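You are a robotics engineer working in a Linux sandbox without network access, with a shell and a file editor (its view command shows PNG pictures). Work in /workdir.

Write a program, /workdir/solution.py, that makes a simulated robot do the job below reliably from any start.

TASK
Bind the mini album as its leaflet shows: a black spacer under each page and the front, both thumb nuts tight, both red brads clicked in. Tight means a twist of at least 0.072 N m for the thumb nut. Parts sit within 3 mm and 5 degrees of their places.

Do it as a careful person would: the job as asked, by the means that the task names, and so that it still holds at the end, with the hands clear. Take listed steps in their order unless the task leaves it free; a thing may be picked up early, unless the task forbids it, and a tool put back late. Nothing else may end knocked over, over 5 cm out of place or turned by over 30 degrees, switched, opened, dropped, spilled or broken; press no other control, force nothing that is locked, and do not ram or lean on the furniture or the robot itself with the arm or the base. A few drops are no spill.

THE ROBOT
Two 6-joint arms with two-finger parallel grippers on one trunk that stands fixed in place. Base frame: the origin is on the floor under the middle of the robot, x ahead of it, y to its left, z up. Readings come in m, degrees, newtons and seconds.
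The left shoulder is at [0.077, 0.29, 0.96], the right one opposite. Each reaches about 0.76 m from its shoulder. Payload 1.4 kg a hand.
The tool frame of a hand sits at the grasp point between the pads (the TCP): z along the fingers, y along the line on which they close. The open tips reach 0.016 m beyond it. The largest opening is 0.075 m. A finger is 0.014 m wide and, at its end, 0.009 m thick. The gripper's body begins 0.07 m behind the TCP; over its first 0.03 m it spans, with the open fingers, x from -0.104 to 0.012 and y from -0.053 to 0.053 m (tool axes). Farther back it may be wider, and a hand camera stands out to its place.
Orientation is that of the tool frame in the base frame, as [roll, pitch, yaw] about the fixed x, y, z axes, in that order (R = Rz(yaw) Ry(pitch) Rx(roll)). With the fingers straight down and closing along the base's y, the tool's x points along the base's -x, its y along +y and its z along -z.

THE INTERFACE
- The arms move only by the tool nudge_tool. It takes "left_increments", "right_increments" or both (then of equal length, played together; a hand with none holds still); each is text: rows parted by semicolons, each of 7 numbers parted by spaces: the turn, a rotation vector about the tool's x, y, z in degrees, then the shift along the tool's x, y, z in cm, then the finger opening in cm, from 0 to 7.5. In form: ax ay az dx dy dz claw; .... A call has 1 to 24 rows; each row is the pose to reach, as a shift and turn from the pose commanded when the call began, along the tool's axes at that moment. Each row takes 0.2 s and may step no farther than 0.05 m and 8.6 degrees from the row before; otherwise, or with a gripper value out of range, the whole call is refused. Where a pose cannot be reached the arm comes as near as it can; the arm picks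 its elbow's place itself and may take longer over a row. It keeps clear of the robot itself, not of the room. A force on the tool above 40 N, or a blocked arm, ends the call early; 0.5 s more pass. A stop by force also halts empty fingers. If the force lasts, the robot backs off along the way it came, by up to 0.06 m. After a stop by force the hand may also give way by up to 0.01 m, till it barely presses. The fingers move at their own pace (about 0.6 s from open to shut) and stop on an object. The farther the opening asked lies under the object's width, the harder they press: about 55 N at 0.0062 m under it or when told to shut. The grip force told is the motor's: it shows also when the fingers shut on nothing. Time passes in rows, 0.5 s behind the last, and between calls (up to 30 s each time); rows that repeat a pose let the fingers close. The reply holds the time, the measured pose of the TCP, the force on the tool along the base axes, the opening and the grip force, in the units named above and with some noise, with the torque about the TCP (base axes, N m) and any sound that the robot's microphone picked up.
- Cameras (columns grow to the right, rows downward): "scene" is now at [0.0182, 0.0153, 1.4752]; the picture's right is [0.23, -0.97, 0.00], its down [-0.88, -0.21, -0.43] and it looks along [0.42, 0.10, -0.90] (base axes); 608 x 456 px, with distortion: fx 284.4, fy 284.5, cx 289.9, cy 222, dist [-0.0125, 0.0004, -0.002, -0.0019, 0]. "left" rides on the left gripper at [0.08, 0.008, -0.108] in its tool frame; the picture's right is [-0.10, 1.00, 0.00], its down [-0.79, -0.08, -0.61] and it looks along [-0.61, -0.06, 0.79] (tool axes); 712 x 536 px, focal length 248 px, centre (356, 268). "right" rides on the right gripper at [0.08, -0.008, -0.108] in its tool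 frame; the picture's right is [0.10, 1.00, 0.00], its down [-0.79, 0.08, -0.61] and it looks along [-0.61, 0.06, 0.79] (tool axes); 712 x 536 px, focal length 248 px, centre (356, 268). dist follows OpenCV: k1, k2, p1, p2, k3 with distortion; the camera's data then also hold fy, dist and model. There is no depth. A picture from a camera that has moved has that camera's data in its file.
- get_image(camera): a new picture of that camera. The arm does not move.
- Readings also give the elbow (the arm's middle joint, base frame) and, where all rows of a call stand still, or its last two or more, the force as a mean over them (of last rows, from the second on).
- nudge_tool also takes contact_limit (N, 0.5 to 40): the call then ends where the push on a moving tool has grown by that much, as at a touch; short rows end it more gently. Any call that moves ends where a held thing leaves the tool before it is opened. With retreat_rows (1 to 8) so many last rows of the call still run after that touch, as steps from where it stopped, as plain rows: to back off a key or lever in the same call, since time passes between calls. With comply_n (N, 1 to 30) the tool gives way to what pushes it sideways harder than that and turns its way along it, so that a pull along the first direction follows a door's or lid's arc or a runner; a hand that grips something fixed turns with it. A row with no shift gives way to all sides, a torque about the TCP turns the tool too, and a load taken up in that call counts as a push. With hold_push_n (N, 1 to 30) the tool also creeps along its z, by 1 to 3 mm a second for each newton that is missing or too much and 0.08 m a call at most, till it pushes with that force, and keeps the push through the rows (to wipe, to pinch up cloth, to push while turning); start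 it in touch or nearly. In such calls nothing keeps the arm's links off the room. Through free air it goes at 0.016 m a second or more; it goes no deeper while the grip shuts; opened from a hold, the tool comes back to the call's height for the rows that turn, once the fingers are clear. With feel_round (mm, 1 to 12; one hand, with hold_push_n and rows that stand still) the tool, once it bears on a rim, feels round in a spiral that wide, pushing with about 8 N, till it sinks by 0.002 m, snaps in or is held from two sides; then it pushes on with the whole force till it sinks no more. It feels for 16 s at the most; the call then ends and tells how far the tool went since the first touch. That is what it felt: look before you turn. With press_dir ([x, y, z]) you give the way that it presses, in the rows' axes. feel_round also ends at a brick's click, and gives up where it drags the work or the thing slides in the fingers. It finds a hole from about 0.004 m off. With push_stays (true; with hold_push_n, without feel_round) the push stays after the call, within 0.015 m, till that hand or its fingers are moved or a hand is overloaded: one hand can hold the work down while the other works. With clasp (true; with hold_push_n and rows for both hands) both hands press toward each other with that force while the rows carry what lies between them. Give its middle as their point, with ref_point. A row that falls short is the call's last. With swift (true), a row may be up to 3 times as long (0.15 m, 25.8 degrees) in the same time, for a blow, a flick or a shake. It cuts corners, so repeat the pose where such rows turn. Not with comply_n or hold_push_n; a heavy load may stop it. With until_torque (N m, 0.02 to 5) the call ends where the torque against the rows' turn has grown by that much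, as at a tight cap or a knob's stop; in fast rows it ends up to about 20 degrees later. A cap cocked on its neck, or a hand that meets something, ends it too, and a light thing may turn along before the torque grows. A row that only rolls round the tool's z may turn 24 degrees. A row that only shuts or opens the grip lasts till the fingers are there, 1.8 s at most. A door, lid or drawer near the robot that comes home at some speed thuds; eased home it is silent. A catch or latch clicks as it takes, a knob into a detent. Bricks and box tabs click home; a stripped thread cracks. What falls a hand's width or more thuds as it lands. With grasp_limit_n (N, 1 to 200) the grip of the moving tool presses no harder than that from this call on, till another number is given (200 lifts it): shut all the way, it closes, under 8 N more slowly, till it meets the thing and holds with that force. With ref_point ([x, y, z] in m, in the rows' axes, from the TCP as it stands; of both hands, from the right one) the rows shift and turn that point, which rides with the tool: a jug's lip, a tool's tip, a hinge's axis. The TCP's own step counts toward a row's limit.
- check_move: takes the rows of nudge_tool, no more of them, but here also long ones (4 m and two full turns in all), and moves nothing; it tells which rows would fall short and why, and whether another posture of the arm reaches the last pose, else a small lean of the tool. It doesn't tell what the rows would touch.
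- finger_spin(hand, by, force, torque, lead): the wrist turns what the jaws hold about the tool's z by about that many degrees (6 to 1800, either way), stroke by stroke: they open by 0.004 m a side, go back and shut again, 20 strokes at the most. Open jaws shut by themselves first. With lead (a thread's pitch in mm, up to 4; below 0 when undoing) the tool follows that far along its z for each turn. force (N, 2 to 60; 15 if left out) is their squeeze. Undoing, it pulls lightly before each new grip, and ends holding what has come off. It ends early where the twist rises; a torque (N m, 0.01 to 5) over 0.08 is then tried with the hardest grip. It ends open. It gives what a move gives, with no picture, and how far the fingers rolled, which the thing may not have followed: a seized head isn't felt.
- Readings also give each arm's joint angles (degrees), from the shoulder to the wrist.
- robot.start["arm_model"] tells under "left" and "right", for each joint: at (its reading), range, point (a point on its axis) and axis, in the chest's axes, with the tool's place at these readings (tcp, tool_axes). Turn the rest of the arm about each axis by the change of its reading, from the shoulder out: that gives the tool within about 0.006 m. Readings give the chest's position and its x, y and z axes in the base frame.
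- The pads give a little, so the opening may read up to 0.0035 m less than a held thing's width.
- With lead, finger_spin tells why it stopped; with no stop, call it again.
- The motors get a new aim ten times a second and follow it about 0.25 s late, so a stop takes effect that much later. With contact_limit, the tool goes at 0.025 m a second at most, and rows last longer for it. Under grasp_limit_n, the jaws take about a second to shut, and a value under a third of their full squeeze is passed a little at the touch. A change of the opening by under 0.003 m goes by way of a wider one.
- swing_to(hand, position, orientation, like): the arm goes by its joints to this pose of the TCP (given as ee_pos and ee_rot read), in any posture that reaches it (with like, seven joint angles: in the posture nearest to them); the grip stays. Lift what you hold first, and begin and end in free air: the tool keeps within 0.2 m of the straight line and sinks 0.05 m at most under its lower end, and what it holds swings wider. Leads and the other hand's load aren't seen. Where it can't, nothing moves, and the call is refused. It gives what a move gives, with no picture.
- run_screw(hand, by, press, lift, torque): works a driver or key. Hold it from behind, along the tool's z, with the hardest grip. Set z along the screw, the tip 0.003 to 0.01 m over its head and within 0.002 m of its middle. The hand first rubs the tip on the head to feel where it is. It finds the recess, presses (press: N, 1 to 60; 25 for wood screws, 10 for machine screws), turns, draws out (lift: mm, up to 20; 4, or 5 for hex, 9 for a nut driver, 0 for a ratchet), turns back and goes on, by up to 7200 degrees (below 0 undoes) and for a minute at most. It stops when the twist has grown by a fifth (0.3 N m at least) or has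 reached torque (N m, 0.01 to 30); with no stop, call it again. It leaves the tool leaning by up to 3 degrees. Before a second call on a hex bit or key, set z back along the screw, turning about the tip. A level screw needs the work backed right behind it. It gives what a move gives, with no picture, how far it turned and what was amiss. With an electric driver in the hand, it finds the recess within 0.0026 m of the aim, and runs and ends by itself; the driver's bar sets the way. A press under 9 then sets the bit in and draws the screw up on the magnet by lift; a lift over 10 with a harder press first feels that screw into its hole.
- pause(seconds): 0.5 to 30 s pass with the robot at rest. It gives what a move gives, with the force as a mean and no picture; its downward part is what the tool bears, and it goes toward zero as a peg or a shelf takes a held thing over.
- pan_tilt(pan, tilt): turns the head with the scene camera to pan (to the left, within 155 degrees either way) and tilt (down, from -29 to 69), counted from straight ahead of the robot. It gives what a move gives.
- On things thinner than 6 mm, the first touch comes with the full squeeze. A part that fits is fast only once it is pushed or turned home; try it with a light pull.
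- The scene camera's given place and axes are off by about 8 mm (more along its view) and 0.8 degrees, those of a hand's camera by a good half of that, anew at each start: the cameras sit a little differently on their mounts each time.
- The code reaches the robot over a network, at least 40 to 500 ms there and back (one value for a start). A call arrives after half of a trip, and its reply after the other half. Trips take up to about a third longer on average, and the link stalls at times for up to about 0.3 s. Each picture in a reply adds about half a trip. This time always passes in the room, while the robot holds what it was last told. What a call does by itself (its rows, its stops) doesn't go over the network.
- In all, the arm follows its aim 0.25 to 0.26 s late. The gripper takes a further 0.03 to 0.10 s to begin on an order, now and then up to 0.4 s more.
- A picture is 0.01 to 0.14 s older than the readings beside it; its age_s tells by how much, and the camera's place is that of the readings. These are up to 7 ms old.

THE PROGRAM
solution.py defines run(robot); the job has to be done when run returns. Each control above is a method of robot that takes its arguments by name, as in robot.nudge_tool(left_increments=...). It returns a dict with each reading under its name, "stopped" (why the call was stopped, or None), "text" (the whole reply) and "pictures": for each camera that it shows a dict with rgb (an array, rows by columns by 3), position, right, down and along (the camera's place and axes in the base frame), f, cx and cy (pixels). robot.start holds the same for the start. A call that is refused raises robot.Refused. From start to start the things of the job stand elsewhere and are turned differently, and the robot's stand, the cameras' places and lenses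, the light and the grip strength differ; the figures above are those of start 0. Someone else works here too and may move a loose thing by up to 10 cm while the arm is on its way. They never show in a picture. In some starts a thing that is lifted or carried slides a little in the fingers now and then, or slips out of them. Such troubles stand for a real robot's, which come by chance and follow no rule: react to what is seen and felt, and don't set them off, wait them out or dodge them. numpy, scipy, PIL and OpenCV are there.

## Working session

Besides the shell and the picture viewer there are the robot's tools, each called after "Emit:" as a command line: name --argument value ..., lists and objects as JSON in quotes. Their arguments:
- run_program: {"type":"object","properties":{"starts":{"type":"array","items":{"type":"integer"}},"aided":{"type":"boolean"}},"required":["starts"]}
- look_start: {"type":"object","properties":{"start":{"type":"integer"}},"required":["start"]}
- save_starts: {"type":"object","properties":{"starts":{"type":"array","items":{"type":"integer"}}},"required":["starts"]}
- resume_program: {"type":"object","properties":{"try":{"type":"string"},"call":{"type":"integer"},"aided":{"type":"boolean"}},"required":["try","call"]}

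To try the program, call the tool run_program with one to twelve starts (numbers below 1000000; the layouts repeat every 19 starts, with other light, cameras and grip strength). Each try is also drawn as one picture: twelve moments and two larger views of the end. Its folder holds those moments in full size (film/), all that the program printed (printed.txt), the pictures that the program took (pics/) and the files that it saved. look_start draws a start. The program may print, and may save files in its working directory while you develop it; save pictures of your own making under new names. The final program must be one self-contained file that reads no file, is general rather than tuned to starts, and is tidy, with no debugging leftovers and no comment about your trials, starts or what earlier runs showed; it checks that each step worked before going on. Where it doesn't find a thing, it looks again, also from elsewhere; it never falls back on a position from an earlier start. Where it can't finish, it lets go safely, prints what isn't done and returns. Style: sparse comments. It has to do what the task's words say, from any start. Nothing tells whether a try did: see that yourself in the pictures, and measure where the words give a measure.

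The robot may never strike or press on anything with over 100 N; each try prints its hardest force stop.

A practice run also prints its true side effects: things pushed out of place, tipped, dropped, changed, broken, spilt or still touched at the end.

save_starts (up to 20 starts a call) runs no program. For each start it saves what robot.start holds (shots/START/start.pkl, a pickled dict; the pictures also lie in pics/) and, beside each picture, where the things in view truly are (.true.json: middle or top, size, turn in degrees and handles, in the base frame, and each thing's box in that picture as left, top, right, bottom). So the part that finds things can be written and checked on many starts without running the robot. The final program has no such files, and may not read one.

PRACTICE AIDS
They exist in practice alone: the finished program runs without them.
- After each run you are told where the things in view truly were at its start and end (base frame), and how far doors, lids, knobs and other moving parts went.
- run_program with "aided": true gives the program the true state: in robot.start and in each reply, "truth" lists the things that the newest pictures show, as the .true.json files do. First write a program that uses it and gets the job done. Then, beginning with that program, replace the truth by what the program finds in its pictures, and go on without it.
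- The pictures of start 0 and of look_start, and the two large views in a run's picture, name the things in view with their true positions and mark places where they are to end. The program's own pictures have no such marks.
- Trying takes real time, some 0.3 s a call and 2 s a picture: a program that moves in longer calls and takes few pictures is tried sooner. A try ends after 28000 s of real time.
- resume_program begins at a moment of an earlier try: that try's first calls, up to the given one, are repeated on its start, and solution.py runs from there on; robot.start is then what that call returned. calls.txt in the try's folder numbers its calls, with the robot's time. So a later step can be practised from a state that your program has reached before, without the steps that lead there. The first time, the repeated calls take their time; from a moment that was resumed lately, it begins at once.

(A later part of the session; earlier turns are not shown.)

```bash
cd /workdir; ls; wc -l src/*.py; cat build.sh; cat x3.py; cat ed.py
```

```text
P.pkl
__pycache__
an1.py
an10.py
an11.py
an12.py
an13.py
an14.py
an15.py
an16.py
an17.py
an18.py
an19.py
an2.py
an20.py
an21.py
an22.py
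an23.py
an24.py
an25.py
an3.py
an30.npz
an30.py
an31.py
an32.py
an33.py
an34.py
an35.py
an36.py
an37.py
an38.py
an39.py
an4.py
an40.py
an41.py
an42.py
an43.py
an44.py
an45.py
an46.py
an47.py
an48.py
an49.py
an5.py
an50.py
an51.py
an52.py
an53.py
an54.py
an55.py
an56.py
an57.py
an58.py
an59.py
an6.py
an60.py
an61.py
an62.py
an63.py
an64.py
an65.py
an66.py
an67.py
an7.py
an8.py
an9.py
bench.py
bt.sh
build.sh
cal.pkl
cases.pkl
cases2.pkl
dims.py
ed.py
kin.py
lib.py
lint.py
mont.py
nt.sh
ov.py
p1.py
pics
r65.pkl
replay.py
res.sh
runs
scenes.py
shots
solution.py
src
src_v1
src_v2
src_v3
src_v4
src_v5
src_v6
st.sh
start0
tr.sh
v
x1.py
x2.py
x3.py
xs.py
   89 src/a_geom.py
  405 src/b_vision.py
  298 src/c_motion.py
  482 src/d_task.py
  324 src/e_knobs.py
  168 src/z_debug.py
 1766 total
#!/bin/bash
# build.sh dev|final
cd /workdir
if [ "$1" = final ]; then cat src/[a-y]_*.py > solution.py; else cat src/[a-z]_*.py $2 > solution.py; fi
python3 -m py_compile solution.py && wc -l solution.py

def _patch(job, start):
    _S['cap'] = 1500
def sub(f,a,b,n=1):
    s=open(f).read(); assert s.count(a)>=1,(f,a); assert n==0 or s.count(a)==n,(f,a,s.count(a)); open(f,'w').write(s.replace(a,b))
def cut(f,a,b,new):
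    s=open(f).read(); assert s.count(a)==1,(f,a,s.count(a)); i=s.index(a); j=s.index(b,i+len(a)) if b else len(s); open(f,'w').write(s[:i]+new+s[j:])
A='src/a_geom.py';B='src/b_vision.py';C='src/c_motion.py';D='src/d_task.py';E='src/e_knobs.py';Z='src/z_debug.py'
```

```bash
cd /workdir; cat src/a_geom.py src/c_motion.py
```

```text
"""Binds the mini album: spacers, pages and front onto the posts, then the thumb nuts and the brads."""
import re
from collections import namedtuple
from functools import lru_cache

import cv2
import numpy as np
from scipy.ndimage import uniform_filter1d
from scipy.spatial.transform import Rotation

MM = 1e-3
DEG = np.pi / 180
norm = np.linalg.norm
inv = np.linalg.inv
ALL_ROUND = np.arange(0, 360, 6) * DEG


class Trouble(Exception):
    """A step did not work out."""


# ---------------------------------------------------------------- poses (4 x 4)

def pose(p=(0, 0, 0), turn=(0, 0, 0)):
    T = np.eye(4)
    T[:3, :3] = cv2.Rodrigues(np.asarray(turn, float))[0]
    T[:3, 3] = p
    return T


def level(p, yaw):
    return pose(p, (0, 0, yaw))


def apply(T, points):
    return np.asarray(points, float) @ T[:3, :3].T + T[:3, 3]


def turn_of(T):
    sine = np.array([T[2, 1] - T[1, 2], T[0, 2] - T[2, 0], T[1, 0] - T[0, 1]]) / 2
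    cosine = (T[0, 0] + T[1, 1] + T[2, 2] - 1) / 2
    if cosine < -.9:
        return Rotation.from_matrix(T[:3, :3]).as_rotvec()
    return sine / np.sinc(np.arctan2(norm(sine), cosine) / np.pi)


def twist(T):
    return np.r_[T[:3, 3], turn_of(T)]


def yaw_of(T):
    return np.arctan2(T[1, 0], T[0, 0])


def lean_of(T):
    return np.arccos(np.clip(T[2, 2], -1, 1))


def wrap(angle):
    return (angle + np.pi) % (2 * np.pi) - np.pi


def moved(T, shift):
    T = T.copy()
    T[:3, 3] += shift
    return T


def above(T, height):
    return moved(T, (0, 0, height))


def apart(A, B):
    return norm((A - B)[:2, 3])


def between(A, B, count):
    """Even steps from A up to B."""
    way = twist(inv(A) @ B)
    return [A @ pose(t * way[:3], t * way[3:]) for t in np.arange(1, count + 1) / count]


def hand_pose(p, heading, tilt=0.0):
    """Fingers down and leaning toward the heading, with the camera behind them."""
    return level(p, heading) @ pose(turn=(0, np.pi - tilt, 0))


def spread(xy, z, lean, yaw):
    return np.array([xy * MM, xy * MM, z * MM, lean * DEG, lean * DEG, yaw * DEG])


# ---------------------------------------------------------------- the arms

JOINTS = [0, 1, 3, 4, 5, 6]
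OPEN = .075
FRICTION = np.array([.17, .5, .24, .15, .24, .27]) * DEG     # how far each joint trails its aim
CREEP = np.array([.2, .19, .3, .3, .28, .35]) * DEG         # the travel over which that builds up
STIFFNESS = np.array([80, 80, 80, 10, 10, 10])              # N m per radian
PLAY = .14 * DEG                                            # how far the first link trails its motor
PLATE_EDGE, PLATE_TOP = .171, -.105                         # the mounting plate, in the chest's frame
CAMERA_BOX = np.array(box(62, 98, -26, 26, -126, -90)) * MM
# Errors of an arm's readings: joint zeros, sag, place of the base, seat of the gripper, and a passing rest.
PASSING = spread(.8, .8, .35, .2)
ERRORS = np.r_[[2 * DEG] * 9, [12 * MM] * 3, spread(1.5, 1.5, .6, .6), PASSING]


def slack_after(slack, change):
    """The joints' friction (-1 to 1) after a further turn."""
    way = np.sign(change)
    return way + (slack - way) * np.exp(-abs(change) / CREEP)


def motors_for(goal, link, motor):
    """The motors' angles that bring the links to `goal`, in spite of the first joint's play."""
    turn = goal[0] - link[0]
    return np.r_[goal[0] + PLAY * np.sign(turn) if abs(turn) > .035 * DEG else motor[0], goal[1:]]


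@lru_cache(maxsize=None)
def hand_points(width):
    """Points all over the hand and its camera, in the tool frame."""
    half = width / 2 / MM + 29
    solids = [s.points for s in gripper_model(width)] + [CAMERA_BOX, np.array(box(-72, 0, -half, half, -60, -29)) * MM]
    return np.vstack([(t * p[:, None] + (1 - t) * p).reshape(-1, 3) for p in solids for t in (.17, .33, .5)])


class Arm:
    """One arm with its camera. It learns its own errors, so that poses here are true ones."""

    def __init__(self, robot, side):
        self.robot, self.side = robot, side
        start = robot.start
        model = start['arm_model'][side]
        self.chest = pose(start['chest position'], Rotation.from_matrix(np.array(start['chest axes']).T).as_rotvec())
        axes = np.array(model['axis'], float)[JOINTS] @ self.chest[:3, :3].T
        self.axes = axes / norm(axes, axis=1)[:, None]
        self.points = apply(self.chest, np.array(model['point'])[JOINTS])
        self.screws = np.zeros((6, 4, 4))
        self.screws[:, :3, :3] = np.cross(np.eye(3), self.axes[:, None])
        self.screws[:, :3, 3] = np.cross(self.points, self.axes)
        self.zero = np.radians(model['at'])[JOINTS]
        self.low, self.high = np.radians(model['range'])[JOINTS].T
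        self.home = self.chest @ pose(model['tcp'], Rotation.from_matrix(np.array(model['tool_axes']).T).as_rotvec())
        self.errors, self.doubt = np.zeros(len(ERRORS)), np.diag(ERRORS ** 2)
        self.q, self.read = self.zero, self.home
        self.slack, self.lag, self.load = np.zeros(6), 0.0, np.zeros(6)
        self.claw = OPEN
        self.calibrated = self.parked = self.clicked = False
        self.held = self.taken = self.grey = None
        self.sense(start)
        self.mount = inv(self.read) @ camera_of(start['pictures'][side])

    def chain(self, q):
        """The tool's pose at joint angles q, and its Jacobian."""
        angles = (q - self.zero)[:, None, None]
        frames = np.eye(4) + np.sin(angles) * self.screws + (1 - np.cos(angles)) * self.screws @ self.screws
        for k in range(1, 6):
            frames[k] = frames[k - 1] @ frames[k]
        T = frames[5] @ self.home
        axes = (frames[:, :3, :3] @ self.axes[..., None])[..., 0].T
        arms = T[:3, 3:] - (frames[:, :3, :3] @ self.points[..., None])[..., 0].T - frames[:, :3, 3].T
        return T, np.vstack([axes[[1, 2, 0]] * arms[[2, 0, 1]] - axes[[2, 0, 1]] * arms[[1, 2, 0]], axes])

    def nominal(self, q):
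        return self.chain(q)[0]

    def actual(self, q, errors=None):
        e = self.errors if errors is None else errors
        q = q + e[:6]
        q[1:4] += e[6:9] * self.chain(q)[1][2, 1:4]
        T = self.nominal(q) @ pose(e[12:15], e[15:18])
        T[:3, :3] = pose(turn=e[21:24])[:3, :3] @ T[:3, :3]
        return moved(T, e[9:12] + e[18:21])

    def link(self):
        return self.q - np.eye(6)[0] * PLAY * self.lag

    def tool(self):
        return self.actual(self.link())

    def solve(self, target, seed=None, model=None):
        """Joint angles for a pose of the tool, or None if it is out of reach."""
        model = model or self.actual
        q = self.guess(target) if seed is None else seed
        for _ in range(16):
            T = model(q)
            miss = np.r_[target[:3, 3] - T[:3, 3], turn_of(target @ T.T)]
            if norm(miss) < 3e-5:
                return q
            J = self.chain(q)[1]
            step = np.linalg.solve(J.T @ J + 1e-6 * np.eye(6), J.T @ miss)
            q = np.clip(q + step * min(1, .5 / abs(step).max()), self.low, self.high)
        return None

    def bearing(self, T):
        return np.arctan2(*(T[1::-1, 3] - self.points[0, 1::-1]))

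    def guess(self, target):
        def bearings(T):
            return self.bearing(T), wrap(np.arctan2(-T[0, 1], T[1, 1]) - self.bearing(T))

        q = np.array([0, 45, 85, 45, 90, 0]) * DEG
        change = np.subtract(bearings(target), bearings(self.nominal(q)))
        q[[0, 5]] += wrap(change) * np.sign(self.axes[[0, 5], 2])
        return np.clip(q, self.low, self.high)

    def ease(self, target, width=OPEN):
        """How far (in degrees) a pose keeps from the joints' limits; negative if it cannot be taken."""
        q = self.solve(target)
        if q is None:
            return -1.0
        for T in (moved(target, -self.errors[9:12]), self.nominal(q)):
            x, _, z = apply(inv(self.chest) @ T, hand_points(width)).T
            if np.maximum(x - PLATE_EDGE, z - PLATE_TOP).min() < 8 * MM:
                return -1.0
        room = np.minimum(q - self.low, self.high - q) / DEG
        return min(room.min(), (self.high[2] - q[2]) / DEG, q[2] / DEG - 12)

    def sense(self, reply):
        turn = Rotation.from_euler('xyz', reply[self.side + '_ee_rot'], degrees=True).as_rotvec()
        read = pose(reply[self.side + '_ee_pos'], turn)
        q = np.radians(reply[self.side + '_joint angles'])[JOINTS]
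        finer = self.solve(read, q, self.nominal)
        q = q if finer is None or abs(finer - q).max() > .5 * DEG else finer
        way = twist(inv(self.read) @ read)
        self.forget(np.exp(-norm(way[:3]) / .08 - norm(way[3:]) / .5))
        self.lag = np.clip(self.lag + (q[0] - self.q[0]) / PLAY, -1, 1)
        self.slack = slack_after(self.slack, q - self.q)
        self.q, self.read, self.reply = q, read, reply
        self.width = reply[self.side + '_gripper_width']
        for word in re.findall('snap|click|pop', ' '.join(re.findall('heard:.*', reply['text']))):
            self.clicked = word != 'pop'

    def forget(self, keep):
        fade = np.r_[np.ones(18), np.full(6, keep)]
        fresh = np.r_[np.full(6, (.05 * DEG) ** 2 * (1 - keep)), np.zeros(12), PASSING ** 2 * (1.03 - keep ** 2)]
        self.errors = self.errors * fade
        self.doubt = self.doubt * np.outer(fade, fade) + np.diag(fresh)

    def send(self, rows, **options):
        """Plays poses given in the tool's frame."""
        text = ';'.join(' '.join('%.4f' % v for v in (*turn_of(T) / DEG, *T[:3, 3] * 100, self.claw * 100)) for T in rows)
        try:
            self.sense(self.robot.nudge_tool(**{self.side + '_increments': text}, **options))
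        except self.robot.Refused as refusal:
            raise Trouble('a move was refused: %s' % refusal)
        if self.reply['stopped']:
            self.load = np.zeros(6)
            raise Trouble('the %s arm was stopped: %s' % (self.side, self.reply['stopped']))

    def command(self):
        """The joints' present aim, from which the next rows count; under load it lies beyond what the tool touches."""
        return self.q + self.slack * FRICTION + self.load

    def bearing_down(self, q, force):
        """How far the joints' aim has to lie beyond q for a downward push."""
        return -force * self.chain(q)[1][2] / STIFFNESS

    def step(self, goal, pace):
        """One call toward the link angles `goal`, on a straight line, making up for friction and play."""
        change = goal - self.link()
        goal = motors_for(goal, self.link(), self.q)
        begin = self.command()
        aim = goal + slack_after(self.slack, goal - self.q) * FRICTION
        if norm(self.chain(self.q)[1][:3] @ change) < 2 * MM:
            aim -= .2 * (aim - begin + self.load)
        first, last = self.nominal(begin), self.nominal(aim)
        way = [self.nominal(begin + t * (aim - begin)) for t in np.linspace(0, 1, 9)]
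        angle = max(norm(turn_of(inv(a) @ b)) for a, b in zip(way, way[1:])) * 8
        count = int(np.ceil(max(norm((last - first)[:3, 3]) / pace, angle / (7 * DEG), 1e-3)))
        speeds = np.r_[.5, np.ones(count - 1), .35, .15] if count > 1 or norm((last - first)[:3, 3]) > 3 * MM else np.ones(1)
        rows = []
        for t in (np.cumsum(speeds) / speeds.sum())[:24]:
            T = self.nominal(begin + t * (aim - begin))
            T[:3, 3] = first[:3, 3] + t * (last - first)[:3, 3]
            rows.append(inv(first) @ T)
        self.load = np.zeros(6)
        self.send(rows)

    def miss(self, target):
        off = twist(inv(target) @ self.tool())
        return max(norm(off[:3]), norm(off[3:]) * .05)

    def angles(self, target, seed=None):
        goal = self.solve(target, seed)
        if goal is None:
            raise Trouble('a pose is out of reach')
        return goal

    def go(self, target, within=4 * MM, pace=35 * MM, tries=5, until=None):
        goal, short = self.angles(target), np.zeros(6)
        for _ in range(tries):
            self.step(goal, pace)
            push = self.reply[self.side + '_wrist_force'][2]
            if push > 5.5:
                self.load = self.bearing_down(self.q, push)
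            if push > 5.5 or (until() if until else self.miss(target) < within):
                break
            if 'out of reach' in self.reply['text'] and self.miss(target) > 4 * MM:
                raise Trouble('the %s arm falls short of a pose' % self.side)
            before, short = short, goal - self.link()
            first, second = (self.chain(self.q)[1][:3] @ np.c_[before, short]).T
            if norm(first) < 30 * MM and first @ second > (4 * MM) ** 2:
                self.load = before + short
                break

    def play(self, path, forces=0.0, **options):
        """Follows poses, one a row, bearing down with the given forces."""
        first = self.nominal(self.command())
        link, motor, slack = self.link(), self.q, self.slack
        rows = []
        for k, (target, force) in enumerate(zip(path, np.broadcast_to(forces, len(path))), 1):
            link, before = self.angles(target, link), link
            motor, before = motors_for(link, before, motor), motor
            slack = slack_after(slack, motor - before)
            aim = motor + slack * FRICTION + self.bearing_down(motor, force) + max(1 - k / 3, 0) * self.load
            rows.append(inv(first) @ self.nominal(aim))
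        self.send(rows, **options)
        self.load = aim - self.q - self.slack * FRICTION

    def press(self, target, force, rows=8):
        self.play(between(self.tool(), target, rows), np.linspace(0, force, rows))

    def feel(self, contact, sway, force, phase, ease_off):
        """Sinks to the pose where what is held catches, and bears down more and more while it sways two ways."""
        start = 2.5 * MM * ease_off
        path = between(self.tool(), above(contact, start), 3)
        for k in range(1, 22):
            swing = np.sin(phase + 2 * np.pi * k / np.array([5, 14])) @ sway * min(1, k / 2, (21 - k) / 2)
            path.append(above(moved(contact, swing), start * max(1 - k / 6, 0)))
        self.play(path, force * np.clip((np.arange(24) - 8) / 14, 0 if ease_off else .25, 1))

    def relax(self):
        if norm(self.chain(self.q)[1][:3] @ self.load) > MM:
            self.step(self.link(), 8 * MM)

    def rise(self, height):
        """Straight up to a height, as far as the arm reaches."""
        gap = height - self.tool()[2, 3]
        while gap > 3 * MM and self.solve(moved(self.tool(), (0, 0, gap))) is None:
            gap -= 5 * MM
        if gap > 3 * MM:
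            self.go(moved(self.tool(), (0, 0, gap)), tries=1, pace=20 * MM)

    def grip(self, width, force=None):
        self.claw = float(np.clip(width, 0, OPEN))
        aim = self.command()
        self.send([np.eye(4)] * 2, **({'grasp_limit_n': force} if force else {}))
        self.load += aim - self.command()

    def look(self, table):
        tool = self.tool()
        view = View(self.robot.get_image(camera=self.side)['pictures'][self.side], tool @ self.mount)
        view.link = self.link()
        view.hide(gripper_model(self.width), tool)
        return view.balance(np.r_[tool[:2, 3], table], .15, self.grey)

    def learn(self, view, found, known):
        """A thing known to be at `known` was found elsewhere: that is the arm's own error (a Kalman step)."""
        relative = inv(view.camera) @ found.T
        noise = 5 * inv(found.info + np.diag(spread(50, 50, 30, 30) ** -2)) + np.diag(spread(.15, .25, .1, .05) ** 2)

        def offset(errors):
            return twist(inv(known) @ self.actual(view.link, errors) @ self.mount @ relative)

        errors = self.errors
        for again in range(3):
            here = offset(errors)
            H = np.stack([offset(errors + d) - here for d in np.eye(len(errors)) * 1e-5], 1) / 1e-5
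            news = here + H @ (self.errors - errors)
            surprise = news @ np.linalg.solve(H @ self.doubt @ H.T + noise, news)
            if surprise > 25 and not again:
                self.doubt[18:, 18:] += np.diag(PASSING ** 2) * surprise / 12
            gain = self.doubt @ H.T @ inv(H @ self.doubt @ H.T + noise)
            errors = self.errors - gain @ news
        self.errors, self.doubt = errors, self.doubt - gain @ H @ self.doubt
        view.camera = self.actual(view.link) @ self.mount

    def seat_camera(self, views):
        """Finds the camera's true seat on the hand from the open fingers, which stand out in the mean of the views."""
        mean = View(dict(views[0].picture, rgb=np.mean([v.raw for v in views], axis=0)), self.mount)
        fingers = placed(gripper_model(OPEN), inv(self.mount))
        found = fit(mean, fingers, self.mount, spread(5, 5, .4, .4), (14, 12, 10, 7, 5, 3, 2, 1.5))
        if found.score < .7:
            return False
        self.mount = self.mount @ inv(found.T) @ self.mount
        return True
```

```bash
cd /workdir; cat src/b_vision.py
```

```text
# ---------------------------------------------------------------- the parts (mm; z = 0 is the top face)

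COLOURS = dict(
    table=(1, 1, 1), blue=(.63, 1, 1.25), green=(.28, .6, .51), red=(1.25, .32, .28), cream=(1.65, 1.53, 1.31),
    black=(.26, .245, .275), label=(1.5, 1.5, 1.42), kraft=(1.25, .98, .62), walnut=(.88, .66, .51),
    pine=(1.15, .9, .64), brass=(.95, .72, .27), photo=(1.05, 1.13, 1.05), hole=(.15, .14, .13))

# A convex solid or flat mark. Its outline is sought where `colour` ends (side 1) or where `around` ends (side -1).
Shape = namedtuple('Shape', 'points colour side around weight')


def shape(points, colour, side=1, around=None, weight=1.0):
    return Shape(np.asarray(points, float) * MM, colour, side, around, weight)


def placed(shapes, T, weight=1.0):
    return [s._replace(points=apply(T, s.points), weight=s.weight * weight) for s in shapes]


def box(x0, x1, y0, y1, z0, z1, bevel=0.0):
    flat = [(x, y) for x in (x0, x1) for y in (y0 + bevel, y1 - bevel)]
    flat += [(x, y) for x in (x0 + bevel, x1 - bevel) for y in (y0, y1)] if bevel else []
    return [(x, y, z) for x, y in flat for z in {z0, z1}]


def lathe(x, y, profile):
    angles = np.arange(24) * np.pi / 12
    return [(x + r * np.cos(a), y + r * np.sin(a), z) for r, z in profile for a in angles]


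HALF_LENGTH, HALF_WIDTH, HOLE_X, HOLE_Y = 62.45, 29.0, 40.0, 20.5
BRAD_X, BRAD_Y = 49.0, -13.0
CARD, STRIP, COVER, PANEL = 2.0, 4.0, 3.0, 3.7
POST, HOLDER_DEPTH = 39.3, 14.3
BLOCK, BLOCK_X, PIN = 10.0, 25.0, 6.0
TIP = 16.0


def holes(x, y, radius, around):
    return [shape(lathe(s * x, y, [(radius, 0)]), 'hole', -1, around, 2.0) for s in (-1, 1)]


def plate(half_length, half_width, thickness, colour):
    """The whole plate and its top face, since the edges of both show."""
    return [shape(box(-half_length, half_length, -half_width, half_width, z, 0), colour) for z in (-thickness, 0)]


def panel(colour):
    return shape(box(-33.85, 33.85, -24.9, 8.95, 0, PANEL), 'photo', -1, colour, 0.5)


def page_model(colour):
    return [*plate(HALF_LENGTH, HALF_WIDTH, CARD, colour), *holes(HOLE_X, HOLE_Y, 3, colour), panel(colour)]


def front_model():
    return [*plate(HALF_LENGTH, 28.85, COVER, 'black'),
            shape(box(-HALF_LENGTH, HALF_LENGTH, 11.3, 28.85, 0, 0), 'green'),
            shape(box(-35.2, 35.2, -23.25, 5.05, 0, 0, 2.7), 'label'),
            *holes(HOLE_X, 20.4, 2.95, 'green'), *holes(BRAD_X, BRAD_Y, 2.2, 'black')]


def spacer_model():
    return [*plate(62.2, 7.9, STRIP, 'black'), *holes(HOLE_X, 0, 3, 'black')]


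def posts(foot):
    profile = [(2.25, foot), (2.5, POST - 1.6), (1.2, POST)]
    return [shape(lathe(s * HOLE_X, HOLE_Y, profile), 'brass', weight=2.0) for s in (-1, 1)]


def back_model():
    layers = ((1.8, -3.05), (.55, -3.6), (0, -4.85), (0, 1.3 - HOLDER_DEPTH), (1.3, -HOLDER_DEPTH))
    holder = [p for i, z in layers for p in box(i - 77.5, 77.5 - i, i - 44, 44 - i, z, z, 1.4 - .6 * i)]
    return [shape(holder, 'walnut', 1, 'table'),
            shape(box(-HALF_LENGTH, HALF_LENGTH, -HALF_WIDTH, HALF_WIDTH, 0, 0), 'kraft'), panel('kraft')]


def nut_model():
    return [shape(lathe(0, 0, [(9, 0), (9, 10.8), (5.4, 13.3)]), 'brass')]


def brad_model():
    return [shape(lathe(0, 0, [(7.2, 0), (7.2, 8.1), (4.7, 9.9)]), 'red')]


def block_model(brads):
    pegs = [s for x in (-BLOCK_X, BLOCK_X)[:brads] for s in placed(brad_model(), pose((x * MM, 0, 0)))]
    return plate(40, 15, BLOCK, 'pine') + pegs


def gripper_model(width):
    """Fingers and body in the tool frame; only the fingertips are true enough to measure by."""
    tip = box(-5.9, 5.9, 0, 2.65, TIP, TIP) + box(-27.2, 6.2, 0, 7.2, -11, -11)
    root = box(-26, 7, 0, 8, -9, -9) + box(-55, -55, 0, 20, -60, -47) + box(2, 12, 0, 27, -68, -58) + [(2, 31, -50)]
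    fingers = [shape((np.array(part) + (0, width / 2 / MM + .2, 0)) * (1, s, 1), 'black', side)
               for part, side in ((tip, 1), (root, 0)) for s in (-1, 1)]
    return fingers + [shape(box(-104, 14, -53, 53, -100, -70), 'black', 0)]


# ---------------------------------------------------------------- pictures

def tone(rgb):
    """Brightness and two hues, scaled so that a distance of 1 is a usual scatter of one material."""
    g = np.log(np.asarray(rgb, np.float32) + .15)
    hue = g[..., ::2] - g[..., 1:2]
    hue /= np.sqrt(1 + (hue ** 2).sum(-1, keepdims=True) / .36)
    return np.concatenate([g.mean(-1, keepdims=True) / .3, hue / .11], -1)


TONES = {name: tone(rgb) for name, rgb in COLOURS.items()}


def fill_hull(mask, pixels, grow=0):
    hull = cv2.convexHull(np.round(np.clip(pixels, -2000, 2000) * 8).astype(np.int32))
    cv2.fillConvexPoly(mask, hull, 1, shift=3)
    if grow:
        cv2.polylines(mask, [hull], True, 1, 2 * grow, shift=3)


def camera_of(picture):
    axes = np.array([picture['right'], picture['down'], picture['along']], float).T
    return pose(picture['position'], Rotation.from_matrix(axes).as_rotvec())


class View:
    """A picture with its camera's pose, in colours relative to the grey of the table."""

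    def __init__(self, picture, camera):
        self.picture = picture
        self.raw = np.asarray(picture['rgb'], np.float32)
        self.camera, self.link = camera, None
        self.f = np.array([picture['f'], picture.get('fy', picture['f'])])
        self.centre = np.array([picture['cx'], picture['cy']], float)
        self.dist = picture.get('dist')
        self.hidden = np.zeros(self.raw.shape[:2], np.uint8)
        self.grey = np.full(3, 120, np.float32)
        self.rgb = self.raw / self.grey

    def pixels(self, points):
        """Pixels of points given in the camera's frame."""
        q = points[..., :2] / np.maximum(points[..., 2:], 1e-3)
        if self.dist is not None:
            k1, k2, p1, p2, k3 = self.dist
            x, y = np.moveaxis(np.clip(q, -2.5, 2.5), -1, 0)
            r = x * x + y * y
            q = np.stack([x * k + 2 * p1 * x * y + p2 * (r + 2 * x * x),
                          y * k + 2 * p2 * x * y + p1 * (r + 2 * y * y)], -1)
        return q * self.f + self.centre

    def project(self, points):
        return self.pixels(apply(inv(self.camera), points))

    def sample(self, pixels):
        """Colours at a grid of pixels, and whether they can be seen."""
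        u = np.asarray(pixels, np.float32)
        rgb = cv2.remap(self.rgb, u, None, cv2.INTER_CUBIC, borderMode=cv2.BORDER_REPLICATE)
        return np.maximum(rgb, 0), cv2.remap(self.hidden, u, None, cv2.INTER_NEAREST, borderValue=1) == 0

    def hide(self, shapes, T, grow=2):
        for s in shapes:
            fill_hull(self.hidden, self.project(apply(T, s.points)), grow)

    def plan(self, centre, radius, step):
        """The level plane through centre as seen from above: colours, visibility and points."""
        ticks = np.arange(-int(radius / step), int(radius / step) + 1) * step
        x, y = np.meshgrid(ticks, ticks)
        points = np.dstack([x, y, 0 * x]) + centre
        return (*self.sample(self.project(points)), points)

    def balance(self, centre, radius, usual=None):
        """Takes the commonest grey round a place for the table's; not one far from the usual, if that is known."""
        self.grey = self.grey if usual is None else usual
        self.rgb = self.raw / self.grey
        rgb, seen, _ = self.plan(centre, radius, radius / 50)
        rgb = rgb[seen]
        t = tone(rgb)
        least, most, tinge = (.45, 9, 2.2) if usual is None else (.7, 1.35, .7)
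        grey = (abs(t[:, 1:]).max(1) < tinge) & (rgb.mean(1) > least) & (rgb.mean(1) < most)
        if grey.sum() > 100:
            rgb, t = rgb[grey], t[grey] * (1.5, 2.5, 2.5)
            seeds = t[::max(len(t) // 150, 1)]
            near = ((t[None] - seeds[:, None]) ** 2).sum(-1) < 1
            self.grey = self.grey * np.median(rgb[near[near.sum(1).argmax()]], axis=0)
            self.rgb = self.raw / self.grey
        return self


# ---------------------------------------------------------------- finding and measuring

Fit = namedtuple('Fit', 'T info score seen')


def outline(view, shapes, T):
    """Points on the visible outlines (in the model's frame), with their outward normals in the picture."""
    covered = view.hidden.copy()
    found = []
    for s in reversed(shapes):
        u = view.pixels(apply(T, s.points))
        a = cv2.convexHull(u.astype(np.float32), returnPoints=False).ravel()
        if s.side and len(a) > 2:
            b = np.roll(a, -1)
            length = norm(u[b] - u[a], axis=1) + 1e-9
            ends = np.r_[0, np.cumsum(length)]
            at = np.linspace(0, ends[-1], int(np.clip(ends[-1] / 2.5, 14, 400)), endpoint=False)
            k = np.searchsorted(ends, at, 'right') - 1
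            part = ((at - ends[k]) / length[k])[:, None]
            points = s.points[a[k]] * (1 - part) + s.points[b[k]] * part
            along = ((u[b] - u[a]) / length[:, None])[k]
            normals = along[:, ::-1] * (1, -1)
            normals *= np.sign((normals * (u[a[k]] - u.mean(0))).sum(1))[:, None] * s.side
            v = view.pixels(apply(T, points)).astype(np.float32)
            free = cv2.remap(covered, v[None], None, cv2.INTER_NEAREST, borderValue=1)[0] == 0
            found.append((s, points[free], normals[free]))
        fill_hull(covered, u, 1)
    return found


def trace(view, s, pixels, normals, reach):
    """How far along each normal the shape's edge lies, and how sure that is."""
    steps = np.arange(-reach - 2, reach + 2.1, .5)
    rgb, seen = view.sample(pixels[:, None] + steps[:, None] * normals[:, None])
    rgb = uniform_filter1d(rgb, 3, axis=0, mode='nearest') if len(rgb) > 30 else rgb
    slope = norm(rgb[:, 5:-3] - rgb[:, 3:-5], axis=-1)
    inside, outside = tone(rgb[:, :-8]), tone(rgb[:, 8:])
    own = TONES[s.colour if s.side > 0 else s.around]
    own = (own + np.median(inside[:, :len(steps) // 2 - 4].reshape(-1, 3), axis=0)) / 2
    like = [1 / (1 + (((t - own) * (.7, 1, 1)) ** 2).sum(-1) / 3) for t in (inside, outside)]
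    strength = np.minimum(slope / (rgb[:, 4:-4].mean(-1) + .2), .35) + .1 * slope
    alone = s.side > 0 and s.around is not None
    score = strength * like[0] * np.clip((4 if alone else 2) * (like[0] - like[1]) + (not alone), .05, 1.5)
    score *= np.exp(-(steps[4:-4] / reach) ** 2) * seen[:, :-8] * seen[:, 8:]
    peak = (slope[:, 1:-1] >= slope[:, :-2]) & (slope[:, 1:-1] >= slope[:, 2:])
    score = score[:, 1:-1] * peak
    row, k = np.arange(len(rgb)), score.argmax(1)
    a, b, c = slope[row, k], slope[row, k + 1], slope[row, k + 2]
    offset = steps[k + 5] + .25 * (a - c) / np.minimum(a - 2 * b + c, -1e-6)
    return offset, np.clip((score[row, k] - .03) / .15, 0, 1)


def fit(view, shapes, start, sigma, reaches=(5, 4, 3, 2, 1.5)):
    """Moves a model from `start` (give or take sigma, along its own axes) onto the edges in the picture."""
    base = inv(view.camera) @ start
    x = np.zeros(6)
    info, score, seen = np.zeros((6, 6)), 0.0, 0
    for reach in reaches:
        T = base @ pose(x[:3], x[3:])
        rows = []
        for s, points, normals in outline(view, shapes, T):
            if len(points) > 2:
                u = view.pixels(apply(T, points))
                offset, sure = trace(view, s, u, normals, reach)
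                rows.append(np.c_[points, normals, offset, sure, np.full(len(u), s.weight)])
        if not rows:
            break
        points, normals, offset, sure, weight = np.split(np.vstack(rows), [3, 5, 6, 7], axis=1)
        offset, sure, weight = offset.ravel(), sure.ravel(), weight.ravel()
        u = view.pixels(apply(T, points))
        J = np.stack([((view.pixels(apply(T @ pose(d[:3], d[3:]), points)) - u) * normals).sum(1)
                      for d in np.eye(6) * 1e-5], 1) / 1e-5
        step = np.zeros(6)
        for width in (1.5 * reach, reach, max(.7 * reach, 1.3), max(.5 * reach, 1.3)):
            miss = offset - J @ step
            w = sure * weight * np.maximum(1 - (miss / width) ** 2, 0) ** 2
            info = J.T @ (J * w[:, None])
            step = np.linalg.solve(info + np.diag(sigma ** -2.0), J.T @ (w * offset) - x / sigma ** 2)
        x = twist(pose(x[:3], x[3:]) @ pose(step[:3], step[3:]))
        score, seen = np.average((sure > .3) & (abs(miss) < 1), weights=weight), len(u)
    return Fit(start @ pose(x[:3], x[3:]), info, score, seen)


def paint(shapes, yaw, step, n):
    """A model's top view, 2n + 1 cells wide: a mask for each of its colours, and one for what borders on them."""
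    top = np.full((2 * n + 1, 2 * n + 1), -1)
    for k, s in enumerate(shapes):
        mask = np.zeros(top.shape, np.uint8)
        fill_hull(mask, apply(level((0, 0, 0), yaw), s.points)[:, :2] / step + n)
        top[mask > 0] = k
    names = sorted({s.colour for s in shapes if s.side > 0})
    masks = {name: np.isin(top, [k for k, s in enumerate(shapes) if s.colour == name]) for name in names}
    body = sum(masks.values()).astype(np.uint8)
    return masks, cv2.dilate(body, np.ones((5, 5), np.uint8)) - body


def search(view, shapes, centre, radius, yaws, count=1, step=2 * MM, apart=20 * MM):
    """Level poses near centre at which the model's top view matches the picture, best first."""
    size = max(norm(s.points[:, :2], axis=1).max() for s in shapes) + 6 * MM
    rgb, seen, points = view.plan(centre, radius + size, step)
    tones = tone(rgb)
    likeness = {name: np.where(seen, 1 / (1 + (((tones - TONES[name]) * (.8, 1, 1)) ** 2).sum(-1) / 4) - .4, 0).astype(np.float32)
                for name in {s.colour for s in shapes if s.side > 0}}
    best, best_yaw = np.full(seen.shape, -9.0), np.zeros(seen.shape)
    for yaw in yaws:
        masks, rim = paint(shapes, yaw, step, int(size / step))
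        whole = sum(np.sqrt(mask.sum()) for mask in masks.values())
        total = 0
        for name, mask in masks.items():
            kernel = mask / np.sqrt(max(mask.sum(), 1)) / whole - .4 * rim / rim.sum() * (name == shapes[0].colour)
            total = total + cv2.filter2D(likeness[name], -1, kernel.astype(np.float32), borderType=cv2.BORDER_CONSTANT)
        best_yaw[total > best] = yaw
        best = np.maximum(best, total)
    best[norm(points - centre, axis=-1) > radius] = -9
    found = []
    for _ in range(count):
        k = np.unravel_index(best.argmax(), best.shape)
        found.append((best[k], level(points[k], best_yaw[k])))
        best[norm(points - points[k], axis=-1) < apart] = -9
    return found


def agreement(view, shapes, T):
    """The share of its area in which the picture bears out a model's colour, for the worst of its colours."""
    n = int(max(norm(s.points[:, :2], axis=1).max() for s in shapes) / MM) + 1
    shares = [1.0]
    for name, mask in paint(shapes, 0, MM, n)[0].items():
        y, x = np.nonzero(cv2.erode(mask.astype(np.uint8), np.ones((5, 5), np.uint8)))
        height = max(s.points[:, 2].max() for s in shapes if s.colour == name)
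        rgb, seen = view.sample(view.project(apply(T, np.c_[(x - n) * MM, (y - n) * MM, 0 * x + .7 * height]))[None])
        shares.append(np.mean(norm((tone(rgb[seen]) - TONES[name]) * (.5, 1, 1), axis=-1) < 1.8) if seen.any() else 0)
    return min(shares)


def hue(rgb):
    rgb = np.asarray(rgb) + .04
    return np.log(rgb[..., ::2] / rgb[..., 1:2])


def lock_on(view, shapes, T, shifts):
    """The shifted pose at which a small coloured thing covers most of its hue, and the share that it covers."""
    points = apply(T, shapes[0].points)
    mask = np.zeros_like(view.hidden)
    fill_hull(mask, view.project(points))
    inside = np.argwhere(mask)[:, ::-1]
    if len(inside) < 12:
        return T, 0.0
    inside = inside[np.linspace(0, len(inside) - 1, min(len(inside), 400)).astype(int)]
    moves = view.project(points.mean(0) + shifts) - view.project(points.mean(0))
    rgb, seen = view.sample(inside + moves[:, None])
    own = hue(COLOURS[shapes[0].colour])
    along, across = np.moveaxis(hue(rgb) @ np.c_[own, own[::-1] * (1, -1)] / (own @ own), -1, 0)
    like = np.clip((along - .4) / .3, 0, 1) * np.clip((.75 - abs(across)) / .3, 0, 1)
    k = ((like - .5) * seen).sum(1).argmax()
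    return moved(T, shifts[k]), (like * seen)[k].sum() / max(seen[k].sum(), len(inside) / 4)


def sideways(radius):
    ticks = np.linspace(-radius, radius, 19)
    return np.array([(x, y, 0) for x in ticks for y in ticks])


def upward(least, most):
    return np.outer(np.arange(least, most, .25 * MM), (0, 0, 1))


def gauge(view, shapes, T):
    """Measures a small thing's direction, and its distance by its size; also gives the share that has its hue."""
    middle = apply(T, shapes[0].points).mean(0)
    along = middle - view.camera[:3, 3]
    right = np.cross(view.camera[:3, 1], along)
    axes = np.c_[right, np.cross(along, right), along]
    frame = pose(middle)
    frame[:3, :3] = axes / norm(axes, axis=0)
    guess, share = lock_on(view, shapes, T, sideways(6 * MM) @ frame[:3, :3].T)
    starts = [moved(frame, (guess - T)[:3, 3]) @ pose((0, 0, depth * MM)) for depth in (0, -9, 9)]
    fits = [fit(view, placed(shapes, inv(frame) @ T), start, spread(2, 8, .2, .1), (3, 3, 2, 1.5, 1.5)) for start in starts]
    best = best_of(fits)
    place = np.mean([f.T[:3, 3] for f in fits if f.score > best.score - .06], axis=0)
    return best._replace(T=moved(T, place - middle)), share


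def spot(view, shapes, centre, radius, count):
    """Places where a thing may lie, each with its merit."""
    size = np.ptp(shapes[0].points, axis=0)
    lift = shapes[0].points[:, 2].max() / 2
    yaws, step = (np.arange(0, 360, 9) * DEG, 3 * MM) if size[0] > 1.5 * size[1] else ([0], 2 * MM)
    places = []
    for score, T in search(view, shapes, centre + (0, 0, lift), radius, yaws, count, step, 34 * MM):
        found = fit(view, shapes, moved(T, (0, 0, -lift)), spread(5, 2, .3, 5), (5, 4, 3, 2, 1.5))
        places.append((score * found.score * (.15 + agreement(view, shapes, found.T)), found.T))
    return places


def measure(view, shapes, guess, radius=0.0, turn=12):
    """A fit from the guess, or from the best match within radius and so many degrees of it."""
    if radius:
        yaws = yaw_of(guess) + np.arange(-turn, turn + 1, 4) * DEG
        guess = search(view, shapes, guess[:3, 3], radius, yaws)[0][1]
        guess = fit(view, shapes, guess, spread(6, 8, 3, 4), (12, 10, 8, 6, 4, 3)).T
    return fit(view, shapes, guess, spread(3, 3, 1.5, 2), (7, 5, 4, 3, 2, 1.5))


def settle(view, shapes, found):
    """Tries a fit again from close by, since it may have caught on an edge next to the right one."""
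    for shift in np.vstack([np.diag([3.5, 3.5, 5]), -np.diag([3.5, 3.5, 5])])[[0, 3, 1, 4, 2, 5]] * MM:
        if .4 < found.score < .95:
            other = fit(view, shapes, found.T @ pose(shift), spread(3, 3, 1.5, 2), (4, 3, 2, 1.5))
            found = other if other.score > found.score + .03 and other.seen > .85 * found.seen else found
    return found


def best_of(fits):
    return max(fits, key=lambda f: f.score)
```

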